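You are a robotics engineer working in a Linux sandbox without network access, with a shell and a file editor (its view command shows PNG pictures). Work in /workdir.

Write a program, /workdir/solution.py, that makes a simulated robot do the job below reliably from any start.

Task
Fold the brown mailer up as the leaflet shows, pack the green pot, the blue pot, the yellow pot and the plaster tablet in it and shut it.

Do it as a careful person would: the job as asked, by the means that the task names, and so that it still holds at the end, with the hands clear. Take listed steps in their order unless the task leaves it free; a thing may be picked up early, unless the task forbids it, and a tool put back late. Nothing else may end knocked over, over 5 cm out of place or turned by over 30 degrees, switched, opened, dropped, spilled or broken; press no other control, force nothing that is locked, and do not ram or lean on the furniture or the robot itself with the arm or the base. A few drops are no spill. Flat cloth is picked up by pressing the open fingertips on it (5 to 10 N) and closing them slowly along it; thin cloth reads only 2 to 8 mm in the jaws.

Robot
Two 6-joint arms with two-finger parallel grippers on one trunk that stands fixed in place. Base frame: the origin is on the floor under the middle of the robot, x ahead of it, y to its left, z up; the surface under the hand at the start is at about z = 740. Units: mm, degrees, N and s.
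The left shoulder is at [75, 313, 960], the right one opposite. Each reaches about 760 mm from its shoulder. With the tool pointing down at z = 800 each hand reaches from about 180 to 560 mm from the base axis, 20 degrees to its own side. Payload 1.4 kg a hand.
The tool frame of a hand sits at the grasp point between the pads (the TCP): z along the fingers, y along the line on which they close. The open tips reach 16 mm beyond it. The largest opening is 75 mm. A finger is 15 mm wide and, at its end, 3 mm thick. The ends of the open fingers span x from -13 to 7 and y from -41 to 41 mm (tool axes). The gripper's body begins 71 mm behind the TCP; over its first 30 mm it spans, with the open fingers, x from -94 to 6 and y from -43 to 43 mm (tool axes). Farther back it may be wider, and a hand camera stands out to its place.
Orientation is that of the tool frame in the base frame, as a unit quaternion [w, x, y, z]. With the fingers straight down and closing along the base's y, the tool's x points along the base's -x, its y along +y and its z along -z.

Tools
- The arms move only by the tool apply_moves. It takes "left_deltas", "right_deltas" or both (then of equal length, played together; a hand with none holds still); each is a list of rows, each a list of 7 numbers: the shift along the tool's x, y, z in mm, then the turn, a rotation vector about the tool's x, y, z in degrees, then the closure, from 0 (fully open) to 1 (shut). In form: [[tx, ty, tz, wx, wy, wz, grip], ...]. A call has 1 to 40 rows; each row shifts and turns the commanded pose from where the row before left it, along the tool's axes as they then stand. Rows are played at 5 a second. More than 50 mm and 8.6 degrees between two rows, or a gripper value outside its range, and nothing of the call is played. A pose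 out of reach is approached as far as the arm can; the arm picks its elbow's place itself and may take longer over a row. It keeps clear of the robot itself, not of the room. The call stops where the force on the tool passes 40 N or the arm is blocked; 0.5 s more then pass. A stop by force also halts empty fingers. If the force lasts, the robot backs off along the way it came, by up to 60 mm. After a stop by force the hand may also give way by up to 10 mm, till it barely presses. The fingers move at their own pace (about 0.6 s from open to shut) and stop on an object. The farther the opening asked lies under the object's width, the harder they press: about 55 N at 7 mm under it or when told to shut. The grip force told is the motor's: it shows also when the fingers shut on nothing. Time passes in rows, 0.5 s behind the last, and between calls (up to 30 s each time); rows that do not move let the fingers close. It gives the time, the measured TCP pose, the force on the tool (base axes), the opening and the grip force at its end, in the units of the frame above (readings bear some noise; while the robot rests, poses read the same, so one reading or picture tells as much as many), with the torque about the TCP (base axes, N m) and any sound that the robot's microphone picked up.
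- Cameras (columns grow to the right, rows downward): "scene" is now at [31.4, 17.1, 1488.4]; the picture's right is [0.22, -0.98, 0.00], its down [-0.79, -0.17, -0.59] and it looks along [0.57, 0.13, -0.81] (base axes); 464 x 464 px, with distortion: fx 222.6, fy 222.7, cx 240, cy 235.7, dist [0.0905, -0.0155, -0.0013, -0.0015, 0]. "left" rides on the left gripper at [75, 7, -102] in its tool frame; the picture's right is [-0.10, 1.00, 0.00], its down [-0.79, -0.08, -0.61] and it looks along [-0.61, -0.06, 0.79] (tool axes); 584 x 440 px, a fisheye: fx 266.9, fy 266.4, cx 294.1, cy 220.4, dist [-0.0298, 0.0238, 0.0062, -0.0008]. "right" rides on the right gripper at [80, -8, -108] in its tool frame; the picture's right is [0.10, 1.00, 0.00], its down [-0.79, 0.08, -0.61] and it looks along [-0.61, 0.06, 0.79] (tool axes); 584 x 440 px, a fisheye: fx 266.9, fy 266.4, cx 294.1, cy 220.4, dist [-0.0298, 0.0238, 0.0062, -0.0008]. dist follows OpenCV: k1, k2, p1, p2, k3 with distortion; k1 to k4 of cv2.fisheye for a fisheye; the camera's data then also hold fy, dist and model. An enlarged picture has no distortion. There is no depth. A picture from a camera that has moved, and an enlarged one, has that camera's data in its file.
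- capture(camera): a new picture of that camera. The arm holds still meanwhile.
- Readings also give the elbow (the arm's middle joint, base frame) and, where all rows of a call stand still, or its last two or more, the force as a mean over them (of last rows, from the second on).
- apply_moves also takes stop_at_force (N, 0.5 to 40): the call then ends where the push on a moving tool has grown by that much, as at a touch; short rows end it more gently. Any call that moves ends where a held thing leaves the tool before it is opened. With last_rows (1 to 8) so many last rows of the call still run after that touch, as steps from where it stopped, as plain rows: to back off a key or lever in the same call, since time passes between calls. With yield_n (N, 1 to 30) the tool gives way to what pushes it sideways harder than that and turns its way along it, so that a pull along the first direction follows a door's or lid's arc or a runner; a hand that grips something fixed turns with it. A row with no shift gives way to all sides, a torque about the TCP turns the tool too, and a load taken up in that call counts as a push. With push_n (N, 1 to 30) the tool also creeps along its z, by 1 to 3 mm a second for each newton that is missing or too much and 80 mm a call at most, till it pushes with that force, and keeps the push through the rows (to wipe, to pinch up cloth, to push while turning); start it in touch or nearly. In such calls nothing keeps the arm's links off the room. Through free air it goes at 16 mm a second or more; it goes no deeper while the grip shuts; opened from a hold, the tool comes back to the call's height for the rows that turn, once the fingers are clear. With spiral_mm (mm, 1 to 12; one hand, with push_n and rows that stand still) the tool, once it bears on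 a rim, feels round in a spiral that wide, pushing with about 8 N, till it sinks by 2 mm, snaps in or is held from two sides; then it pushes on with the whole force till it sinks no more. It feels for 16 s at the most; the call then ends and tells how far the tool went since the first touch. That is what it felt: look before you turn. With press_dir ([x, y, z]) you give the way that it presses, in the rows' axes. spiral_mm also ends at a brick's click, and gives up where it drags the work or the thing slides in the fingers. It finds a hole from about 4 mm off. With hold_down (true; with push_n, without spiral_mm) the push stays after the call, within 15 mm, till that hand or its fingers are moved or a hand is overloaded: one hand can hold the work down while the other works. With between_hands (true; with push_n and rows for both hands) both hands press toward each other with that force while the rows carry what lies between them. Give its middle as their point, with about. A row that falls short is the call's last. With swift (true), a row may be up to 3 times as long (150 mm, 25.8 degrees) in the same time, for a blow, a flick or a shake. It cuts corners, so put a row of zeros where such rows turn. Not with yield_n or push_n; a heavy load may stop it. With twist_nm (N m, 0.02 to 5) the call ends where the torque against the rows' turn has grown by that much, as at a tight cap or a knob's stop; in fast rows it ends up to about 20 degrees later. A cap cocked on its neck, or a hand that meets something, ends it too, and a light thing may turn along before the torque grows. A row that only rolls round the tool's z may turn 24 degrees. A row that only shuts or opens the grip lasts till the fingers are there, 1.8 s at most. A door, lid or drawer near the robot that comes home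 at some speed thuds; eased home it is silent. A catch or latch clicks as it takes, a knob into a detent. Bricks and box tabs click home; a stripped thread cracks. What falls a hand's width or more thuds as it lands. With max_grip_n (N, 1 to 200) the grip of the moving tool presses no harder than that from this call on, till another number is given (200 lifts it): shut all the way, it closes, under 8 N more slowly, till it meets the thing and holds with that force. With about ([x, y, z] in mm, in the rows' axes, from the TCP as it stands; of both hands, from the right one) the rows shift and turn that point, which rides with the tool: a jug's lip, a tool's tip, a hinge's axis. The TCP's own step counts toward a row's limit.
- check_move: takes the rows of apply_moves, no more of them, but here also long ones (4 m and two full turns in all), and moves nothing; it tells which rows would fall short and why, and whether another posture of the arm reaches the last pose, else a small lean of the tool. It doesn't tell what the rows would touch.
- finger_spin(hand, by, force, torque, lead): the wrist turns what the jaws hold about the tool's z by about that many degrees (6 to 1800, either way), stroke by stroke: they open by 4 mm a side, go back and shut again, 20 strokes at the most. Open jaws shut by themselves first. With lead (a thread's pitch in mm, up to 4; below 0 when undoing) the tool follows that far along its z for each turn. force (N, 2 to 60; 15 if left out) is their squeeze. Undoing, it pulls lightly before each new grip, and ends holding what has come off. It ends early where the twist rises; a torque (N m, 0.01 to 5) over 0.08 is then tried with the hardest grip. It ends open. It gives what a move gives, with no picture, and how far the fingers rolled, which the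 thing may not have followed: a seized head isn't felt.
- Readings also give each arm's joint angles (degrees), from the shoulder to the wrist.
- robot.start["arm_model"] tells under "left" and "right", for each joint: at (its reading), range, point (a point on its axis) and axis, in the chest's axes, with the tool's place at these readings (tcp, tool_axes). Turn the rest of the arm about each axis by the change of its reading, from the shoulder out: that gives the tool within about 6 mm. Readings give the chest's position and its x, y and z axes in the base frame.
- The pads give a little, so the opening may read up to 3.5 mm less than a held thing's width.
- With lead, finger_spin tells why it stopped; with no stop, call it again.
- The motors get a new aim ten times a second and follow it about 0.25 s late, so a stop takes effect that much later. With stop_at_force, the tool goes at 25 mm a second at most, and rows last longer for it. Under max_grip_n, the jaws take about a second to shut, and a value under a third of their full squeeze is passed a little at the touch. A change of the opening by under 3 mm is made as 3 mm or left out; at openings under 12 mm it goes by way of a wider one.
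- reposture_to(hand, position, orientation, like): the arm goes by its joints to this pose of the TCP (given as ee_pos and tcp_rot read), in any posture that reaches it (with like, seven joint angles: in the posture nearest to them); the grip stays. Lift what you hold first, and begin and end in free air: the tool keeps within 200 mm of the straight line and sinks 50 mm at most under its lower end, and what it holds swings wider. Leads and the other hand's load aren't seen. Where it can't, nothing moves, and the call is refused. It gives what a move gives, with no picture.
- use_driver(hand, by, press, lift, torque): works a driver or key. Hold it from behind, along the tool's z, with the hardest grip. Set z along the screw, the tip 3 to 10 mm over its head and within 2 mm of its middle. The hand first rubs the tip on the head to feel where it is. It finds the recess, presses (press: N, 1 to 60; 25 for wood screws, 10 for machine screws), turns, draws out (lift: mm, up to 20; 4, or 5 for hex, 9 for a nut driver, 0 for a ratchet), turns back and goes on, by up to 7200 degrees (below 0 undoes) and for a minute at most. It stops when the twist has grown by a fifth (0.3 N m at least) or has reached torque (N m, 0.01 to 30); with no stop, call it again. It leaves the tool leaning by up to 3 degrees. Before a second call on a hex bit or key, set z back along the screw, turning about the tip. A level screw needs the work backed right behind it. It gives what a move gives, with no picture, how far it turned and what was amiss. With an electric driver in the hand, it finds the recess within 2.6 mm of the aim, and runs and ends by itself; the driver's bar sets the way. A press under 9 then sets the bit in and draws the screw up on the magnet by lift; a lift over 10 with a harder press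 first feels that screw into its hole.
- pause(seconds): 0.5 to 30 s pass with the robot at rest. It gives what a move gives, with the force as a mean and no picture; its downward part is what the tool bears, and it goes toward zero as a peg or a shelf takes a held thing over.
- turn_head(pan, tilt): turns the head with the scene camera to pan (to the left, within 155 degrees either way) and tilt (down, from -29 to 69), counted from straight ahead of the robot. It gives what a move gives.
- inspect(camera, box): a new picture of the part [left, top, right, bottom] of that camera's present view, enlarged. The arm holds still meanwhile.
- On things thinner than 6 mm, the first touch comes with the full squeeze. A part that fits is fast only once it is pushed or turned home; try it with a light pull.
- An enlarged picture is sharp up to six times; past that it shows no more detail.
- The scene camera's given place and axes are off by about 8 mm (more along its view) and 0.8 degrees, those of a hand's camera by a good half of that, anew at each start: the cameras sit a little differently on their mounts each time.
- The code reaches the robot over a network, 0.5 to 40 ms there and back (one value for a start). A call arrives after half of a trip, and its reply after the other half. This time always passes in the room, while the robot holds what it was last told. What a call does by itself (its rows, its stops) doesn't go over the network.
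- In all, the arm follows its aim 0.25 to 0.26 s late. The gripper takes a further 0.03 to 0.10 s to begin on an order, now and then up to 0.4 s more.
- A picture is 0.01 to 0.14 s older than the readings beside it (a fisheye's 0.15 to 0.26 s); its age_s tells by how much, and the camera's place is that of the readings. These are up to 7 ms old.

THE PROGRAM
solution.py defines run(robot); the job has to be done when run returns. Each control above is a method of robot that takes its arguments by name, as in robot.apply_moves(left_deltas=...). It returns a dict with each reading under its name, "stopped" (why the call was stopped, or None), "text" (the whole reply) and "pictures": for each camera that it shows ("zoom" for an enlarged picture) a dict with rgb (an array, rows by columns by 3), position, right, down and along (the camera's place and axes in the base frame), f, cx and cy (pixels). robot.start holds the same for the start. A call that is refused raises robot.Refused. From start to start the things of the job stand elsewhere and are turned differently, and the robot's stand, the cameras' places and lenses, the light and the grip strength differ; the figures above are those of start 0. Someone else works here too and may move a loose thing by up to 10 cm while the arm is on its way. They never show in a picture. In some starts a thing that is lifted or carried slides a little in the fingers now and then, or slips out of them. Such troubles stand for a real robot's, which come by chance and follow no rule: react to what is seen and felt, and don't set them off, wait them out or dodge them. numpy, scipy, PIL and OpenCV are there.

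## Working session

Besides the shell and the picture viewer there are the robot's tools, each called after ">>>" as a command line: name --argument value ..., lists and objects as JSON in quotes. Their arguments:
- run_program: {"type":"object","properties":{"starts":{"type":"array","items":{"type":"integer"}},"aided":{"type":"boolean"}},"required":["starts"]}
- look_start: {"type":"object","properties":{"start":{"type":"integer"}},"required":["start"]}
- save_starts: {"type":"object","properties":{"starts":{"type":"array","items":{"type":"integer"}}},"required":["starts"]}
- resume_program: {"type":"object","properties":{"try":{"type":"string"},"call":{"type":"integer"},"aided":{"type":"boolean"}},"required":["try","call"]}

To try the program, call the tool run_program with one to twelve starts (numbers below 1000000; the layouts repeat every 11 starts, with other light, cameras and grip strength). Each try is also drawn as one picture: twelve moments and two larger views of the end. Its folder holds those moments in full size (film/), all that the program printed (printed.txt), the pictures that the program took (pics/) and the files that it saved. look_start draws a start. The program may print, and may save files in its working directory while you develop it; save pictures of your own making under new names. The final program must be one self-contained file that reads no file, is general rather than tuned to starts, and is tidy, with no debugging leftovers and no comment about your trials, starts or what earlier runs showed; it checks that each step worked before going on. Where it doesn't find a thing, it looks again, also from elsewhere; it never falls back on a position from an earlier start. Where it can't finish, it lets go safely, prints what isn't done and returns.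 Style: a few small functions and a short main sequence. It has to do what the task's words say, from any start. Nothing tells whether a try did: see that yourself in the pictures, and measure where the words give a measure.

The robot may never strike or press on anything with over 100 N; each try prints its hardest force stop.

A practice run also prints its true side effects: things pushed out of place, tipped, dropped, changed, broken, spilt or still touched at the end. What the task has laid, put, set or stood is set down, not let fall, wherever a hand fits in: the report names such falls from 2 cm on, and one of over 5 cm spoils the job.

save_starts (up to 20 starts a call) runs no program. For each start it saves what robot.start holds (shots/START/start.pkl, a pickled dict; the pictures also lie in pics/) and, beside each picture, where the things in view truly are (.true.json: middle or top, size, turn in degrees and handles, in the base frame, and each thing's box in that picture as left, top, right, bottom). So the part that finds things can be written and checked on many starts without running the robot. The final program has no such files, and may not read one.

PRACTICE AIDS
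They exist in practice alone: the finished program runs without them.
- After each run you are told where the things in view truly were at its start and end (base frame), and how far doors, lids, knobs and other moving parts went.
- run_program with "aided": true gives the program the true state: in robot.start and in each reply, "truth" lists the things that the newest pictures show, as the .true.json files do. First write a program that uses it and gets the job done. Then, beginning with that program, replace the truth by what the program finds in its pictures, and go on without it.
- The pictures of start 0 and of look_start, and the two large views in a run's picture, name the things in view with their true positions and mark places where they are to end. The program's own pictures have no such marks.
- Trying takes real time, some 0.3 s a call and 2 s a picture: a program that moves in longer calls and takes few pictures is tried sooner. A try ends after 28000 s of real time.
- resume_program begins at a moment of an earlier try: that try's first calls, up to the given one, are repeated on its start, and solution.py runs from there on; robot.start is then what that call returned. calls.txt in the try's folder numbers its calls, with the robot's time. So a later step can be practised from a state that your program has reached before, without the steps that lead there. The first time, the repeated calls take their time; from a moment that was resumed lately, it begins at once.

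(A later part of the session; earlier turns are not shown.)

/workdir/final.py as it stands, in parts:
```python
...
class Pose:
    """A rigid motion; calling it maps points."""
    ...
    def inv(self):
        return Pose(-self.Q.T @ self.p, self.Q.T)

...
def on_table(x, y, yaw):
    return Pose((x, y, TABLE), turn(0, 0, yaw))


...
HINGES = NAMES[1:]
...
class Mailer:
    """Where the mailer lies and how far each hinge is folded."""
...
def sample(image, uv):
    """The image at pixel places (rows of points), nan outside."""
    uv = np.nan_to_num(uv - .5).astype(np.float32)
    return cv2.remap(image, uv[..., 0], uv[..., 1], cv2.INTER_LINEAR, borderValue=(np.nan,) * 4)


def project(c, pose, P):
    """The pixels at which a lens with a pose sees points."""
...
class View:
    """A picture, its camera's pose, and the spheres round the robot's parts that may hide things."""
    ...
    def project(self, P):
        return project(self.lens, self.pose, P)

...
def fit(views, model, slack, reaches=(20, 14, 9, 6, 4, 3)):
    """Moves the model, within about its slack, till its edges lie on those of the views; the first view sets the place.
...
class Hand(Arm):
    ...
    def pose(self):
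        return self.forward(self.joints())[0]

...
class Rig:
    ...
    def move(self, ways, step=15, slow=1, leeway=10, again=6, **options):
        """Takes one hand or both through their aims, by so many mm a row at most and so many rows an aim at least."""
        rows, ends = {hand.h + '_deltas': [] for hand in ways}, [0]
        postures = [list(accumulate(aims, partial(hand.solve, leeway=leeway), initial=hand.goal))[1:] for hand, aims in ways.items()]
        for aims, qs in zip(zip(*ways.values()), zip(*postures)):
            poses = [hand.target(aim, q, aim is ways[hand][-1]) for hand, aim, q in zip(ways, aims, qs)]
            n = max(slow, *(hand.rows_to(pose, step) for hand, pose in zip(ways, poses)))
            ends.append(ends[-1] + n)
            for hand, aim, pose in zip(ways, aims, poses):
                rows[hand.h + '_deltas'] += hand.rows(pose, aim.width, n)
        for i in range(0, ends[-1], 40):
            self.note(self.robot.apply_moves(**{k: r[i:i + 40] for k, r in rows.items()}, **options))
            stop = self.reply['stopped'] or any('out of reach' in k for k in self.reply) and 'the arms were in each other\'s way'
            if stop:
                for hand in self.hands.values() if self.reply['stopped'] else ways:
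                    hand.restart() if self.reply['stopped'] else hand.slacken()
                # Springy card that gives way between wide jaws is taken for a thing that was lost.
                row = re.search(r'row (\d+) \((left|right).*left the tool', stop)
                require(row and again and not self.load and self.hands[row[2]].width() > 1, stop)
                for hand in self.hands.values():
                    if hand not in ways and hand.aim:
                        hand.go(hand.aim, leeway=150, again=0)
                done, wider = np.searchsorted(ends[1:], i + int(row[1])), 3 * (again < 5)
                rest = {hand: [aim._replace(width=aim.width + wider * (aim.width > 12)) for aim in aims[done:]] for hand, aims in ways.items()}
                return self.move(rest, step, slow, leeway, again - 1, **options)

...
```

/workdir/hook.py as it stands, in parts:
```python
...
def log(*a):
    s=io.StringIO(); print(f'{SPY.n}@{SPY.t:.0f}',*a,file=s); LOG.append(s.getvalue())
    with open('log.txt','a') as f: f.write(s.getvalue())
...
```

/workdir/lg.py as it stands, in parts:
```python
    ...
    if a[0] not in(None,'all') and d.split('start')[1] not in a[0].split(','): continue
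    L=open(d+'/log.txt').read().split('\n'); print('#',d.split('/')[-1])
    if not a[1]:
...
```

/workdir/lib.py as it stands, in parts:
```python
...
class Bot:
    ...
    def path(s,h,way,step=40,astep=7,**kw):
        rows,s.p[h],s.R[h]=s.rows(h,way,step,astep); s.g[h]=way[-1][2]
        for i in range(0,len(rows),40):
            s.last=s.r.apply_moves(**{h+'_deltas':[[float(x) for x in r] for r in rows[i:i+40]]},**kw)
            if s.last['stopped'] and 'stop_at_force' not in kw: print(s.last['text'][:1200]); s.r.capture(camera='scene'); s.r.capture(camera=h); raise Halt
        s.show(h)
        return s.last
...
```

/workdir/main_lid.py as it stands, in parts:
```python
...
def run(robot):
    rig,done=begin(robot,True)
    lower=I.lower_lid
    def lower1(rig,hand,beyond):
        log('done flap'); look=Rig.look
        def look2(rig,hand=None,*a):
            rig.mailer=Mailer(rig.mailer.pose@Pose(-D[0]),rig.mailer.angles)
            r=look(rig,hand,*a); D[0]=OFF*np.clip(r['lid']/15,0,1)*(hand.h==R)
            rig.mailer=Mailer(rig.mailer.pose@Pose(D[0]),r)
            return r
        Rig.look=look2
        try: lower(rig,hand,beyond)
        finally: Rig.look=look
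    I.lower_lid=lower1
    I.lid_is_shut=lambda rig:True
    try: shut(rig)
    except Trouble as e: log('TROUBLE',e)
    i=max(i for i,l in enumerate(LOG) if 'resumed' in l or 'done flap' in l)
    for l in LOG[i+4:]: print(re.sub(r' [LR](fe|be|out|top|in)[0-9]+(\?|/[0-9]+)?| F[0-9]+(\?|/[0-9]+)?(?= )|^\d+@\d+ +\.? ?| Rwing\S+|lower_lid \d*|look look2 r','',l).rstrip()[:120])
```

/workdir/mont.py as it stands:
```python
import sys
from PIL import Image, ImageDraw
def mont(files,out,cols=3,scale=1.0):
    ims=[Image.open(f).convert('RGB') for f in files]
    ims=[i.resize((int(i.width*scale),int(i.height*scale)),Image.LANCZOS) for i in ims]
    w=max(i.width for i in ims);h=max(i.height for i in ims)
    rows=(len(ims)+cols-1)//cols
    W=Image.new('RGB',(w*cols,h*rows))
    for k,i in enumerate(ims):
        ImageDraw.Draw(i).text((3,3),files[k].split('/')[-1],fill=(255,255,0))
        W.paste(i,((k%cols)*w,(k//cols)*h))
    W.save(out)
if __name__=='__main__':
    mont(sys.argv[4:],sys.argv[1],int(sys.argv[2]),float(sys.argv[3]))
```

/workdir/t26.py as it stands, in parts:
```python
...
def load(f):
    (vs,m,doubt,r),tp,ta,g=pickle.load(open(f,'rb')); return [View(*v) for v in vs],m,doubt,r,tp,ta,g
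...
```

View /workdir/m.png

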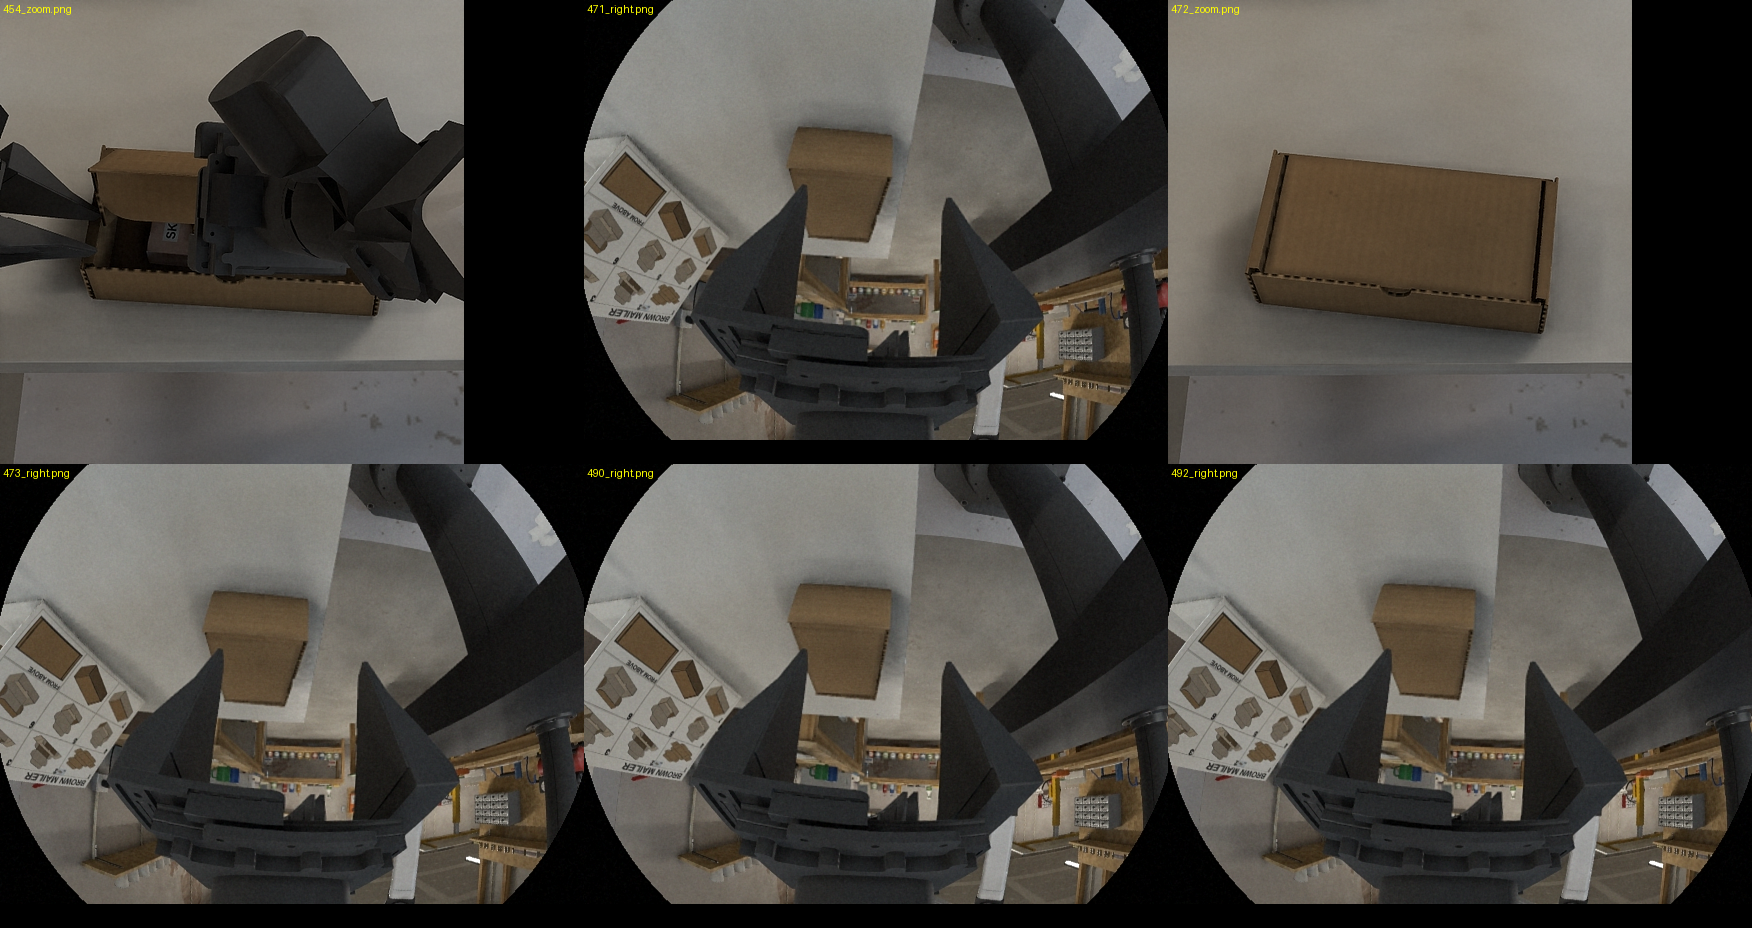

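```bash
cd /workdir; grep -h -B1 "SHUT?" runs/09[1-9]_*/log.txt runs/10[0-6]_*/log.txt | grep -v '^--' | grep -v SHUT | head -3; for d in runs/09[1-9]_* runs/10[0-6]_*; do [ -f $d/log.txt ] && grep -H "look lid_is_shut\|SHUT?" $d/log.txt | sed -E 's/ [LR](fe|be|out|top|in)[0-9]+(\?|\/[0-9]+)?//g; s/runs\///; s/\/log.txt//' | cut -c1-190; done | tail -70; cat src/c_see.py
```

```text
445@748   . lid_is_shut 216 r [430 -25 202] off [ 0  0 -1] w75.0 F 4 
493@871   . lid_is_shut 216 r [ 431 -105  199] off [-1  1  0] w75.0 F 3 
403@708   . lid_is_shut 216 r [ 441 -112  206] off [1 0 0] w74.7 F 2 
091_start59:401@701 look lid_is_shut r q0.73 [414  40 -91] err [4.6 2.8 1. ] F86/89 B93 lid90 flap90 Lwing95? Rwing95
091_start59:403@708 SHUT? True
091_start60:485@831 look lid_is_shut r q0.87 [384 -30 -91] err [ 0.4  1.1 -0.5] F90 B94 lid87/91 flap87 Lwing95? Rwing95
091_start60:487@836 SHUT? True
091_start61:498@861 look lid_is_shut r q0.95 [389  -8 -89] err [0.9 0.3 0.2] F90 B94 lid87/91 flap86 Lwing95? Rwing95
091_start61:500@866 SHUT? True
091_start62:567@970 look lid_is_shut r q0.85 [381 -34 -92] err [ 0.1 -2.2 -0.7] F91 B94 lid89 flap90 Lwing95/99 Rwing95
091_start62:569@975 SHUT? True
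091_start63:402@705 look lid_is_shut r q0.97 [391  33 -91] err [ 1.4 -1.6 -0.3] F91 B94 lid88 flap90 Lwing95/101 Rwing95
091_start63:404@712 SHUT? True
091_start64:406@691 look lid_is_shut r q0.76* [313  43 -94] err [2.7 0.8 0.6] F90 B93 lid86/30 flap86/81 Lwing95? Rwing95
091_start64:408@698 SHUT? False
091_start64:446@785 look lid_is_shut r q0.74 [311  44 -94] err [1.1 2.4 0.6] F90 B93 lid85/30 flap87/81 Lwing62/97 Rwing125/95
091_start64:448@791 SHUT? False
092_start56:466@789 look lid_is_shut r q0.81 [370  -2 -86] err [ 1.5 -2.  -0.5] F89 B93 lid18/22 flap128/69 Lwing100? Rwing75
092_start56:468@794 SHUT? False
092_start56:499@876 look lid_is_shut r q0.74 [371  -1 -86] err [ 0.3 -1.1 -0.3] F89 B69/90 lid59/22 flap26/69 Lwing126? Rwing68/75
092_start56:501@883 SHUT? False
093_start66:412@695 look lid_is_shut r q0.79 [418  37 -94] err [ 1.3 -0.4  0. ] F90 B94 lid87/91 flap86 Lwing95? Rwing95
093_start66:414@702 SHUT? True
093_start67:433@726 look lid_is_shut r q0.93 [438  40 -89] err [2.7 1.9 0.1] F87 B93? lid93 flap90 Lwing95? Rwing95
093_start67:435@734 SHUT? True
093_start68:382@657 look lid_is_shut r q0.86 [420  32 -97] err [ 1.2  0.2 -0.6] F90 B95/92 lid87/91 flap86 Lwing95? Rwing95
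093_start68:384@664 SHUT? True
093_start69:604@909 look lid_is_shut r q0.82 [415  31 -99] err [ 2.2  0.3 -0.4] F89 B93 lid95/91 flap90 Lwing95? Rwing95
093_start69:606@916 SHUT? True
093_start72:407@702 look lid_is_shut r q0.97 [406  -9 -93] err [ 0.9  0.1 -0.3] F91 B94 lid88/91 flap90 Lwing95? Rwing95
093_start72:409@710 SHUT? True
093_start73:502@776 look lid_is_shut r q0.88 [409 -40 -92] err [-1.  -1.8 -0.7] F90 B93 lid84/91 flap85/88 Lwing95 Rwing95
093_start73:504@781 SHUT? True
093_start74:443@765 look lid_is_shut r q0.91 [400  34 -92] err [ 2.4 -0.8 -0.6] F90 B94? lid88/91 flap90 Lwing95? Rwing95
093_start74:445@772 SHUT? True
093_start75:412@699 look lid_is_shut r q0.97 [403  32 -94] err [ 1.6 -1.  -0.3] F91 B94? lid89 flap90? Lwing95? Rwing95
093_start75:414@705 SHUT? True
093_start76:501@792 look lid_is_shut r q0.79 [407 -31 -93] err [ 1.4 -1.2 -0.6] F90 B94 lid84/91 flap86 Lwing95? Rwing95
093_start76:503@797 SHUT? True
095_start78:430@732 look lid_is_shut r q0.84 [423  41 -94] err [ 2.6  2.  -0. ] F89 B94 lid90 flap90 Lwing95? Rwing95
095_start78:432@739 SHUT? True
095_start79:377@645 look lid_is_shut r q0.88 [413  37 -97] err [ 2.5 -0.2 -0.8] F90 B94 lid88/91 flap86 Lwing95? Rwing95
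095_start79:379@652 SHUT? True
097_start79:387@661 look lid_is_shut r q0.77 [418  42 -92] err [ 2.6  0.6 -0.5] F89 B94 lid95/91 flap90 Lwing95? Rwing95
097_start79:389@668 SHUT? True
098_start73:505@786 look lid_is_shut r q0.77 [407 -39 -92] err [-0.  -1.7 -0.6] F90 B93 lid85/91 flap85/88 Lwing95? Rwing95
098_start73:507@791 SHUT? True
099_start73:519@795 look lid_is_shut r q0.87 [399 -40 -93] err [-0.5 -1.2 -0.9] F89 B93 lid92 flap90 Lwing95 Rwing95
099_start73:521@800 SHUT? True
100_start73:521@797 look lid_is_shut r q0.54* [347 -43 -95] err [-2.9 -2.2 -0.9] F92 B86/90 lid104/27 flap90/79 Lwing95/99 Rwing95
100_start73:523@802 SHUT? False
106_start88:426@704 look lid_is_shut r q0.76 [399  31 -96] err [ 0.5 -0.6 -0. ] F90 B94 lid87/91 flap86 Lwing95? Rwing95
106_start88:428@710 SHUT? True
106_start89:443@743 look lid_is_shut r q0.69 [413  24 -95] err [ 1.4 -1.5 -0.3] F90 B94 lid84/91 flap86 Lwing95? Rwing95
106_start89:445@750 SHUT? True
106_start90:413@697 look lid_is_shut r q0.90 [413  29 -96] err [ 2.7 -1.  -0.1] F90 B94 lid88/91 flap90 Lwing95? Rwing95
106_start90:415@704 SHUT? True
106_start91:614@915 look lid_is_shut r q0.91 [397  31 -91] err [ 0.5 -0.2  0.2] F91 B94 lid89 flap90 Lwing95? Rwing95
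106_start91:616@922 SHUT? True
106_start92:425@713 look lid_is_shut r q0.92 [412  31 -96] err [ 2.  -1.5  0.1] F90 B94 lid87/91 flap86 Lwing95? Rwing95
106_start92:427@720 SHUT? True
106_start93:440@714 look lid_is_shut r q0.86 [406 -26 -97] err [2.6 0.6 0.2] F90 B94 lid84/91 flap87 Lwing95/101 Rwing95
106_start93:442@718 SHUT? True
106_start94:432@708 look lid_is_shut r q0.85 [389 -11 -95] err [1.7 0.1 0.2] F90 B94 lid84/91 flap86 Lwing95? Rwing95
106_start94:434@715 SHUT? True
106_start95:557@833 look lid_is_shut r q0.81 [401 -41 -97] err [-0.1 -2.2 -1.1] F91 B94 lid87/91 flap90 Lwing95? Rwing95
106_start95:559@838 SHUT? True
106_start96:426@728 look lid_is_shut r q0.95 [407  41 -98] err [ 1.8 -0.4 -0.7] F92 B93 lid89 flap90 Lwing95? Rwing95
106_start96:428@735 SHUT? True
106_start97:423@717 look lid_is_shut r q0.97 [401  25 -91] err [ 2.5 -0.7 -0.4] F91 B94? lid89 flap90? Lwing95? Rwing95
106_start97:425@724 SHUT? True
106_start98:590@905 look lid_is_shut r q0.70 [407 -39 -99] err [-0.8 -2.  -0. ] F91 B94 lid89 flap90 Lwing95? Rwing95
106_start98:592@910 SHUT? True
from b_card import *

# ---------------------------------------------------------------- pictures

CARD_TINT = vec(.165, .245)       # log(R/G), log(G/B) of the card against white


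def sample(image, uv):
    """The image at pixel places (rows of points), nan outside."""
    uv = np.nan_to_num(uv - .5).astype(np.float32)
    return cv2.remap(image, uv[..., 0], uv[..., 1], cv2.INTER_LINEAR, borderValue=(np.nan,) * 4)


def project(c, pose, P):
    """The pixels at which a lens with a pose sees points."""
    x, y, z = np.moveaxis(pose.inv()(P), -1, 0)
    if c.get('model') == 'fisheye':
        r = np.hypot(x, y) + 1e-9
        t = np.minimum(np.arctan2(r, z), 1.5)
        k = t * np.polyval([*c['dist'][::-1], 1], t * t) / r
        a, b = x * k, y * k
    else:
        a, b = x / np.maximum(z, 1), y / np.maximum(z, 1)
        k1, k2, p1, p2, k3 = c.get('dist', [0] * 5)
        rr = a * a + b * b
        k = np.polyval([k3, k2, k1, 1], np.minimum(rr, 3))
        a, b = a * k + 2 * p1 * a * b + p2 * (rr + 2 * a * a), b * k + p1 * (rr + 2 * b * b) + 2 * p2 * a * b
    return np.stack([c['cx'] + c['f'] * a, c['cy'] + c.get('fy', c['f']) * b], -1)


class View:
    """A picture, its camera's pose, and the spheres round the robot's parts that may hide things."""

    def __init__(self, picture, pose=None, spheres=np.zeros((0, 4))):
        self.lens, self.pose, self.spheres = picture, pose or camera_pose(picture), spheres
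        x = np.log(cv2.GaussianBlur(picture['rgb'].astype(np.float32), (0, 0), .8) + 6)
        tint = -np.diff(x, axis=2)
        white = (x[..., 1] > np.log(95)) & (np.abs(tint).max(2) < .2)
        self.tint = tint - (np.median(tint[white][::7], 0) if white.any() else 0)
        self.light = x[..., 1] - (np.median(x[..., 1][white][::7]) if white.any() else 5)
        brown = self.tint @ (CARD_TINT / (CARD_TINT @ CARD_TINT))
        stray = np.abs(self.tint @ (unit(CARD_TINT)[::-1] * (1, -1)))
        self.brown = (np.clip(brown, 0, 1.4) * (stray < .07 + .04 * brown) * (brown < 3)).astype(np.float32)
        self.brown[x[..., 1] < np.log(15)] = np.nan

    def project(self, P):
        return project(self.lens, self.pose, P)

    def hidden(self, P, margin=0):
        """Which points have a part of the robot in front of them."""
        ray, C = P - self.pose.p, self.spheres[:, :3] - self.pose.p
        along = unit(ray) @ C.T
        near = (C * C).sum(1) - along ** 2 < (self.spheres[:, 3] + margin * np.linalg.norm(C, axis=1)) ** 2
        return (near & (along > 0) & (along < np.linalg.norm(ray, axis=1)[:, None] + self.spheres[:, 3])).any(1)


def camera_pose(picture):
    axes = np.array([picture[k] for k in ('right', 'down', 'along')], float).T
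    return Pose(picture['position'], Rotation.from_matrix(axes).as_matrix())


def edge_offsets(view, P, out, kind, reach):
    """How many mm outside each place the picture has its edge, how sure that is, and the way in which it is measured."""
    uv = view.project(P)
    slope = np.stack([view.project(P + d) - uv for d in np.eye(3)], -1)
    along = unit(np.einsum('nij,nj->ni', slope, np.cross(out, P - view.pose.p)))
    normal = along[:, ::-1] * (1, -1)
    way = np.einsum('ni,nij->nj', normal, slope)
    scale = np.linalg.norm(way, axis=1) * np.sign((way * out).sum(1))
    pixel = np.maximum(1 / np.abs(scale), reach / 14)
    n = int(np.clip(reach / np.median(pixel), 2, 14))
    steps = np.arange(-n - 3, n + 4)
    line = uv[:, None] + (normal * (scale * pixel)[:, None])[:, None] * steps[:, None]
    brown, light = (sum(sample(m, line + along[:, None] * d) for d in (-1.2, 1.2)) / 2 for m in (view.brown, view.light))
    kind = kind[:, None]
    value = np.where(kind == RIM, brown, np.where(kind == FOLD, light * 4, -2 * np.exp(light)))

    def sides(b):
        return (b[:, :-6] + b[:, 1:-5] + b[:, 2:-4]) / 3, (b[:, 4:-2] + b[:, 5:-1] + b[:, 6:]) / 3

    fall, (inside, outside) = np.subtract(*sides(value)), sides(brown)
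    fall = np.where(kind == FOLD, np.minimum(np.abs(fall), 1 + np.abs(fall) / 10) * (inside > .6) * (outside > .6), fall)
    fall = np.nan_to_num(fall * np.where(kind == RIM, outside < .6, (kind == FOLD) | (sides(light)[0] < -.7)))
    best, rows = np.argmax(fall - .3 * np.abs(steps[3:-3]) / n, 1), np.arange(len(P))
    window = value[rows[:, None], best[:, None] + np.arange(7)]
    high, low = window[:, :2].mean(1)[:, None], window[:, 5:].mean(1)[:, None]
    part = np.clip((window[:, 1:6] - low) / np.where(high == low, 1, high - low), 0, 1).sum(1)
    sure = np.clip(fall[rows, best] / .3 - 1, 0, 1) * np.where(kind[:, 0] == FOLD, .5, 1)
    seen = np.isfinite(brown[:, n + 3]) | (kind[:, 0] == DARK)
    return np.nan_to_num(best - n + part - 2.5) * pixel, sure, way / scale[:, None], seen


def measure(view, model, reach, shift=0):
    """The model's edges in a view: their offsets, weights, kinds, and their rates with the model's values and a shift."""
    P, out, kind, motion = model.edges(view.pose.p - shift)
    keep = ~view.hidden(P + shift, .02) | (kind == DARK)
    if keep.sum() < 3:
        return np.zeros(0), np.zeros(0), np.zeros(0), np.zeros((0, motion.shape[1])), np.zeros((0, 3))
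    offset, sure, way, seen = edge_offsets(view, P[keep] + shift, out[keep], kind[keep], reach)
    return tuple(a[seen] for a in (offset, sure, kind[keep], np.einsum('ni,nji->nj', way, motion[keep]), way))


def fit(views, model, slack, reaches=(20, 14, 9, 6, 4, 3)):
    """Moves the model, within about its slack, till its edges lie on those of the views; the first view sets the place.

    Gives the model and the information matrix of its values."""
    n = len(slack)
    stiff = vec(*slack, *[2.5] * (3 * len(views) - 3)) ** -2
    d = np.zeros(len(stiff))
    for reach in reaches:
        now, shifts, parts = model.moved(d[:n]), np.r_[0, 0, 0, d[n:]].reshape(-1, 3), []
        for i, view in enumerate(views):
            offset, sure, _, rate, way = measure(view, now, reach, shifts[i])
            parts.append((offset, sure, np.c_[rate, np.kron(np.eye(len(views))[i, 1:], way)]))
        offset, sure, J = map(np.concatenate, zip(*parts))
        step = 0 * d
        for i in range(1, 5):
            w = sure / (1 + ((offset - J @ step) / max(1.5, reach / 2 / i)) ** 2) ** 2 / 3
            info = J.T @ (J * w[:, None]) + np.diag(stiff)
            step = np.linalg.solve(info, J.T @ (w * offset) - stiff * d)
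        d += step
    return model.moved(d[:n]), np.linalg.inv(np.linalg.inv(info)[:n, :n])


def support(views, model, within=2.5):
    """How many of the model's edge samples the views bear out, and how many they should."""
    found = due = 0
    for view in views:
        offset, sure, kind, _, _ = measure(view, model, within * 1.5)
        found += (sure * np.exp(-(offset / within) ** 2)).sum()
        due += np.where(kind == FOLD, .35, 1).sum()
    return found, due


def settle(views, mailer, doubt):
    """The mailer fitted to the views, with doubtful hinges searched over their ranges; and the share of its edges found."""
    def slack(loose):
        return np.r_[15, 15, 1, .5, .5, 6, [loose if n in doubt else 5 if abs(mailer.angles[n]) > 6 else 2 for n in HINGES]]

    def merit(m, within=2.5):
        found, due = support(views, m, within)
        return found - .3 * due

    def quality(m):
        found, due = support(views, m)
        return found / max(due, 30)

    def sweep(m, within=2.5):
        for name in doubt:
            names = [name] + [n for n in doubt if PANELS[n][0] == name][:1]
            choices = product(*([m.angles[n], *range(doubt[n][0], doubt[n][1] + 1, 5 * len(names))] for n in names))
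            best = max((m.folded(dict(zip(names, angles))) for angles in choices), key=partial(merit, within=max(within, 2.5 * len(names))))
            m = max(m, fit(views, best, slack(10), (9, 6, 4, 3))[0], key=merit) if len(names) > 1 else best
        return fit(views, m, slack(5), (6, 4, 3))[0] if doubt else m

    settled = sweep(fit(views, mailer, slack(20), (24, 18, 12, 8, 6, 4, 3))[0])
    if doubt and quality(settled) < .85:
        settled = max(settled, sweep(fit(views, sweep(mailer, 5), slack(10), (9, 6, 4, 3))[0]), key=merit)
    return settled, quality(settled)
```

```bash
cd /workdir; cat > t48.py <<'E'
import sys,glob,json,pickle,re,os; sys.path.insert(0,'/workdir/src'); sys.path.insert(0,'/workdir')
from hook import *
def pic(f):
    c=json.load(open(f[:-3]+'json')); c['rgb']=cv2.imread(f)[...,::-1]; return c
LINES=np.linspace((-92,-45,66),(-92,45,66),30),np.linspace((-60,-63,14),(60,-63,14),30)
SH={'front':89,'back':91.5,'lid':91,'flap':88,'left wing':98,'right wing':96,**{f'{h} {n}':a for h in(L,R) for n,a in(('outer',89.5),('top',85),('inner',95),('front ear',89),('back ear',89))}}
def cases():
    for lg in sorted(glob.glob('runs/09[1-9]_*/log.txt')+glob.glob('runs/10[0-9]_*/log.txt')+glob.glob('runs/11[0-9]_*/log.txt')):
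        for l in open(lg):
            if 'look lid_is_shut' in l:
                f=os.path.dirname(lg)+'/look%04d.pkl'%int(l.split('@')[0])
                (vs,m,doubt,r),tp,ta,g=pickle.load(open(f,'rb'))
                yield f,[View(*v) for v in vs],r[0],ta
if __name__=='__main__':
    for f,vs,m,ta in cases():
        v=vs[0]
        print(f[5:16],round(ta.get('lid',-1)),[(round(float((sample(v.brown,v.project(m.pose(P))[None])>.55).mean()),2)) for P in LINES],np.round(m.pose.inv()(v.pose.p)))
    tiles=[]
    for n in('473','492'):
        v=View(pic(f'runs/107_start100/pics/{n}_right.png')); m=Mailer(on_table(404,43,-97),dict(Mailer(Pose()).angles,**SH))
        m=fit([v],m,np.r_[20,20,20,4,4,4,[.01]*len(HINGES)],(32,26,20,14,9,6,4,3,3))[0]
        im=v.lens['rgb'][...,::-1].copy(); b=np.uint8(np.nan_to_num(v.brown)>.55)*255; im2=np.dstack([b]*3)
        for P in LINES:
            print(n,(sample(v.brown,v.project(m.pose(P))[None])>.55).mean())
            for u in v.project(m.pose(P)):
                for i in(im,im2): cv2.circle(i,tuple(np.int32(u)),0,(0,0,255))
        tiles.append(cv2.resize(np.hstack([im[100:300,170:380],im2[100:300,170:380]]),None,fx=2.5,fy=2.5,interpolation=cv2.INTER_NEAREST))
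    cv2.imwrite('m.png',np.vstack(tiles))
E
python3 t48.py
```

```text
091_start56 29 [0.53, 1.0] [321. -32. 199.]
091_start57 91 [0.0, 0.0] [313. -30. 190.]
091_start59 91 [0.0, 0.0] [324. -38. 200.]
091_start60 91 [0.0, 0.0] [318. -20. 195.]
091_start61 91 [0.0, 0.0] [321. -25. 200.]
091_start62 91 [0.0, 0.0] [326. -25. 196.]
091_start63 91 [0.0, 0.0] [320. -29. 197.]
091_start64 30 [0.5, 0.47] [310. -19. 195.]
091_start64 30 [0.47, 0.0] [312. -35. 192.]
092_start56 22 [0.4, 0.0] [327. -36. 204.]
092_start56 22 [0.4, 0.0] [325. -33. 201.]
093_start66 91 [0.0, 0.0] [329. -27. 202.]
093_start67 91 [0.0, 0.0] [320. -38. 193.]
093_start68 91 [0.0, 0.0] [320. -15. 194.]
093_start69 91 [0.0, 0.0] [328. -17. 197.]
093_start72 91 [0.0, 0.0] [321. -20. 196.]
093_start73 91 [0.0, 0.0] [323. -19. 195.]
093_start74 91 [0.0, 0.0] [320. -22. 194.]
093_start75 91 [0.0, 0.0] [324. -29. 196.]
093_start76 91 [0.0, 0.0] [313. -31. 191.]
095_start78 91 [0.0, 0.0] [329. -22. 198.]
095_start79 91 [0.0, 0.0] [319. -12. 193.]
097_start79 91 [0.0, 0.0] [319. -10. 194.]
098_start73 91 [0.0, 0.0] [321. -15. 198.]
099_start73 91 [0.0, 0.0] [322. -14. 195.]
100_start73 27 [0.17, 0.9] [319. -47. 190.]
106_start88 91 [0.0, 0.0] [310. -19. 192.]
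106_start89 91 [0.0, 0.0] [315. -31. 190.]
106_start90 91 [0.0, 0.0] [320. -14. 184.]
106_start91 91 [0.0, 0.0] [324. -26. 194.]
106_start92 91 [0.0, 0.0] [324. -17. 195.]
106_start93 91 [0.0, 0.0] [309. -21. 190.]
106_start94 91 [0.0, 0.0] [328. -18. 194.]
106_start95 91 [0.0, 0.0] [325. -11. 196.]
106_start96 91 [0.0, 0.0] [318.  -9. 196.]
106_start97 91 [0.0, 0.0] [326. -25. 194.]
106_start98 91 [0.0, 0.0] [325. -27. 192.]
473 0.0
473 0.0
492 0.0
492 0.0
```

View /workdir/m.png

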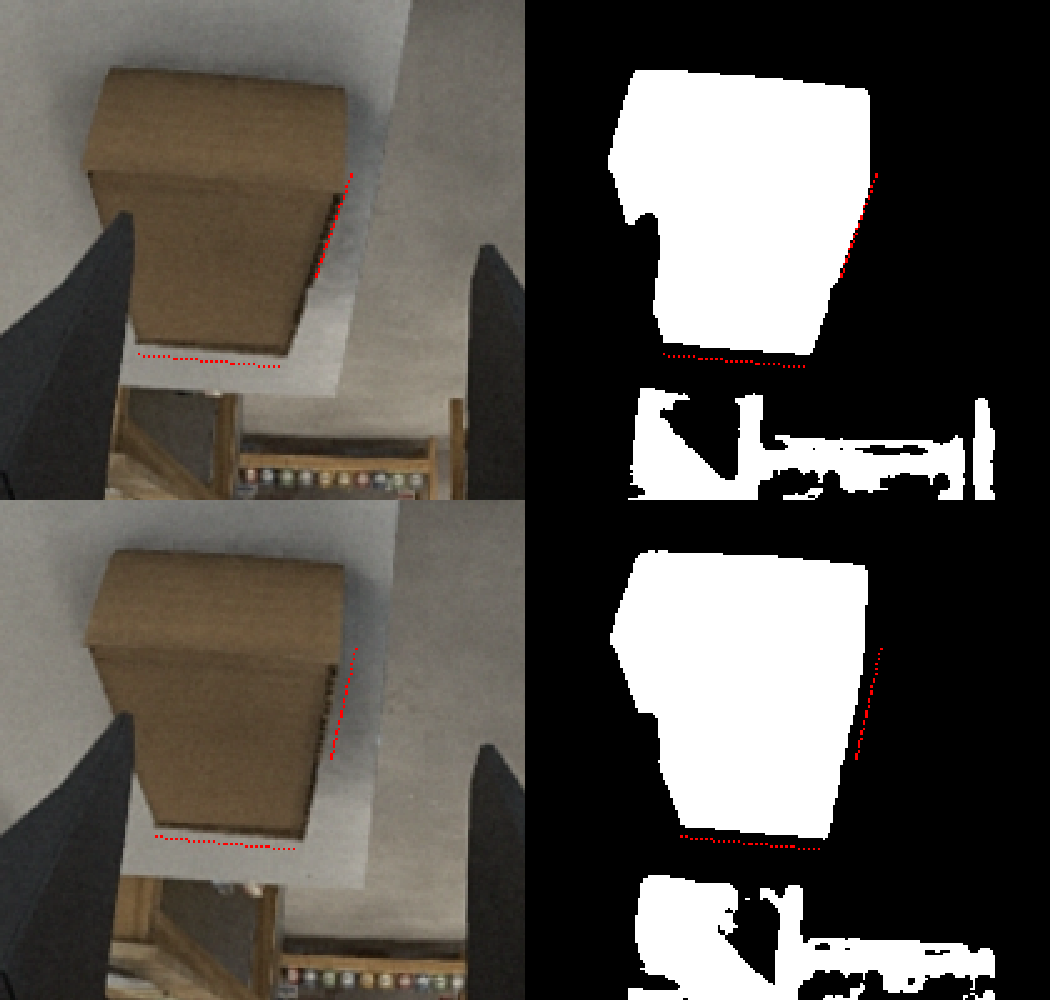

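```bash
cd /workdir/runs/107_start102; awk '{print}' calls.txt | sed -n '325,400p' | tr '\n' ';' | sed 's/apply_moves/m/g; s/ s / /g'; echo; ls pics/*.png | sed 's/pics\///' | tr '\n' ' ' | cut -c1500-3300; cat printed.txt | head
```

```text
325 488.2 m;326 488.6 capture;327 488.6 inspect;328 489.9 m;329 492.9 m;330 494.7 m;331 494.7 inspect;332 498.1 m;333 500.0 m;334 502.4 m;335 504.7 m;336 507.6 m;337 511.0 m;338 513.1 m;339 513.9 reposture_to;340 514.6 reposture_to;341 515.3 reposture_to;342 518.2 m;343 521.4 m;344 522.1 reposture_to;345 522.1 inspect;346 528.3 m;347 528.6 capture;348 528.7 inspect;349 545.5 m;350 548.5 m;351 548.8 capture;352 548.8 inspect;353 553.4 m;354 555.1 m;355 556.8 m;356 558.7 m;357 560.8 m;358 562.5 m;359 563.9 m;360 565.8 m;361 568.1 m;362 569.2 m;363 571.0 m;364 573.5 m;365 573.5 inspect;366 573.6 inspect;367 577.9 m;368 578.2 capture;369 578.3 inspect;370 582.3 m;371 584.2 m;372 584.2 inspect;373 585.2 m;374 586.1 m;375 587.1 m;376 587.8 m;377 588.5 m;378 589.4 m;379 592.6 m;380 597.1 m;381 597.1 inspect;382 597.2 inspect;383 597.2 inspect;384 597.3 inspect;385 599.7 m;386 600.0 capture;387 601.1 m;388 601.5 capture;389 603.0 m;390 605.3 m;391 609.5 m;392 612.6 m;393 612.9 capture;394 612.9 inspect;395 614.0 m;396 616.1 m;397 617.0 m;398 618.3 m;399 620.7 m;400 623.0 m;
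zoom.png 286_right.png 288_zoom.png 293_right.png 294_zoom.png 297_right.png 298_zoom.png 305_right.png 306_zoom.png 311_zoom.png 313_right.png 314_zoom.png 318_zoom.png 320_left.png 321_zoom.png 326_left.png 327_zoom.png 329_left.png 331_zoom.png 336_left.png 337_zoom.png 340_left.png 341_zoom.png 351_right.png 352_zoom.png 366_left.png 367_zoom.png 371_zoom.png 386_zoom.png 389_left.png 390_zoom.png 393_left.png 394_zoom.png 408_zoom.png 409_zoom.png 411_left.png 412_zoom.png 415_zoom.png 425_zoom.png 426_zoom.png 427_zoom.png 428_zoom.png 430_left.png 432_left.png 437_left.png 438_zoom.png 446_zoom.png 447_zoom.png 448_zoom.png 450_zoom.png 451_zoom.png 453_left.png 455_left.png 460_left.png 461_zoom.png 469_zoom.png 470_zoom.png 471_zoom.png 473_zoom.png 474_zoom.png 476_right.png 478_right.png 483_right.png 484_zoom.png 492_zoom.png 493_zoom.png 494_zoom.png 496_zoom.png 497_zoom.png 499_right.png 501_right.png 506_right.png 507_zoom.png 514_zoom.png 515_zoom.png 516_zoom.png 519_left.png 520_zoom.png 523_zoom.png 525_right.png 526_zoom.png 534_zoom.png 535_zoom.png 537_right.png 538_zoom.png 542_zoom.png 544_left.png 545_zoom.png 554_right.png 555_zoom.png 570_right.png 571_zoom.png 579_right.png 580_zoom.png 582_right.png 583_zoom.png 585_right.png 586_zoom.png 588_left.png 589_zoom.png 591_left.png 592_zoom.png 596_right.png 597_zoom.png 599_right.png 600_zoom.png 602_right.png 603_zoom.png 605_right.png 606_zoom.png 608_right.png 610_zoom.png 612_right.png 613_zoom.png 622_right.png 623_zoom.png 631_right.png 632_zoom.png 633_right.png 
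rolling the left wall over: stopped in row 7 (left hand): the force on the tool passed its limit at 40 N (the readings are from after the stop); the commanded pose is now the measured one
The mailer is folded, packed and shut.
```

View /workdir/runs/107_start102/film.png

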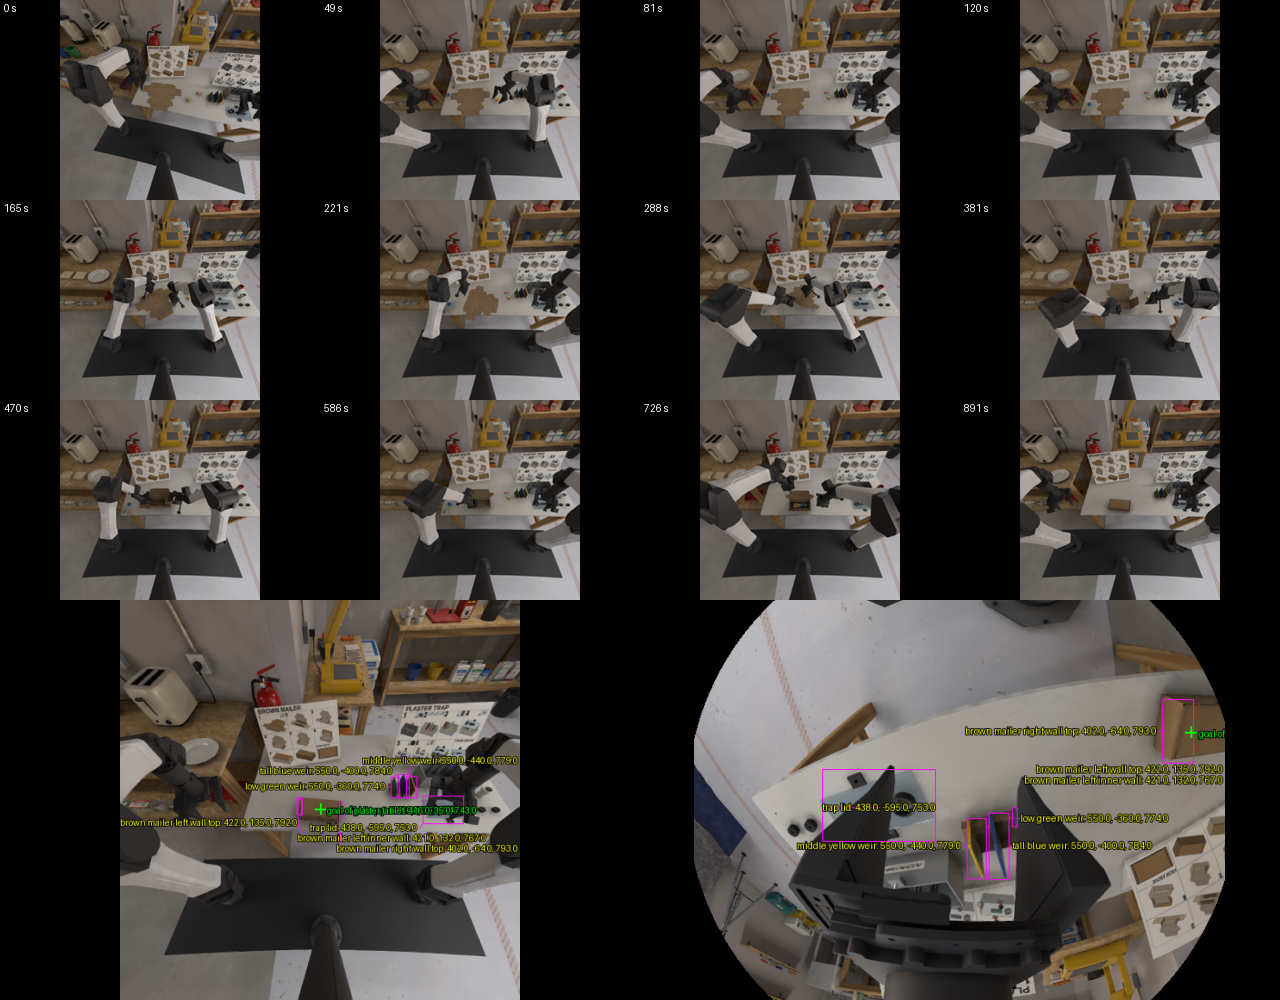

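```bash
cd /workdir; p=runs/107_start102/pics; python3 mont.py m.png 3 1 $p/367_zoom.png $p/371_zoom.png $p/386_zoom.png $p/389_left.png $p/390_zoom.png $p/408_zoom.png
```

```text
(no output)
```

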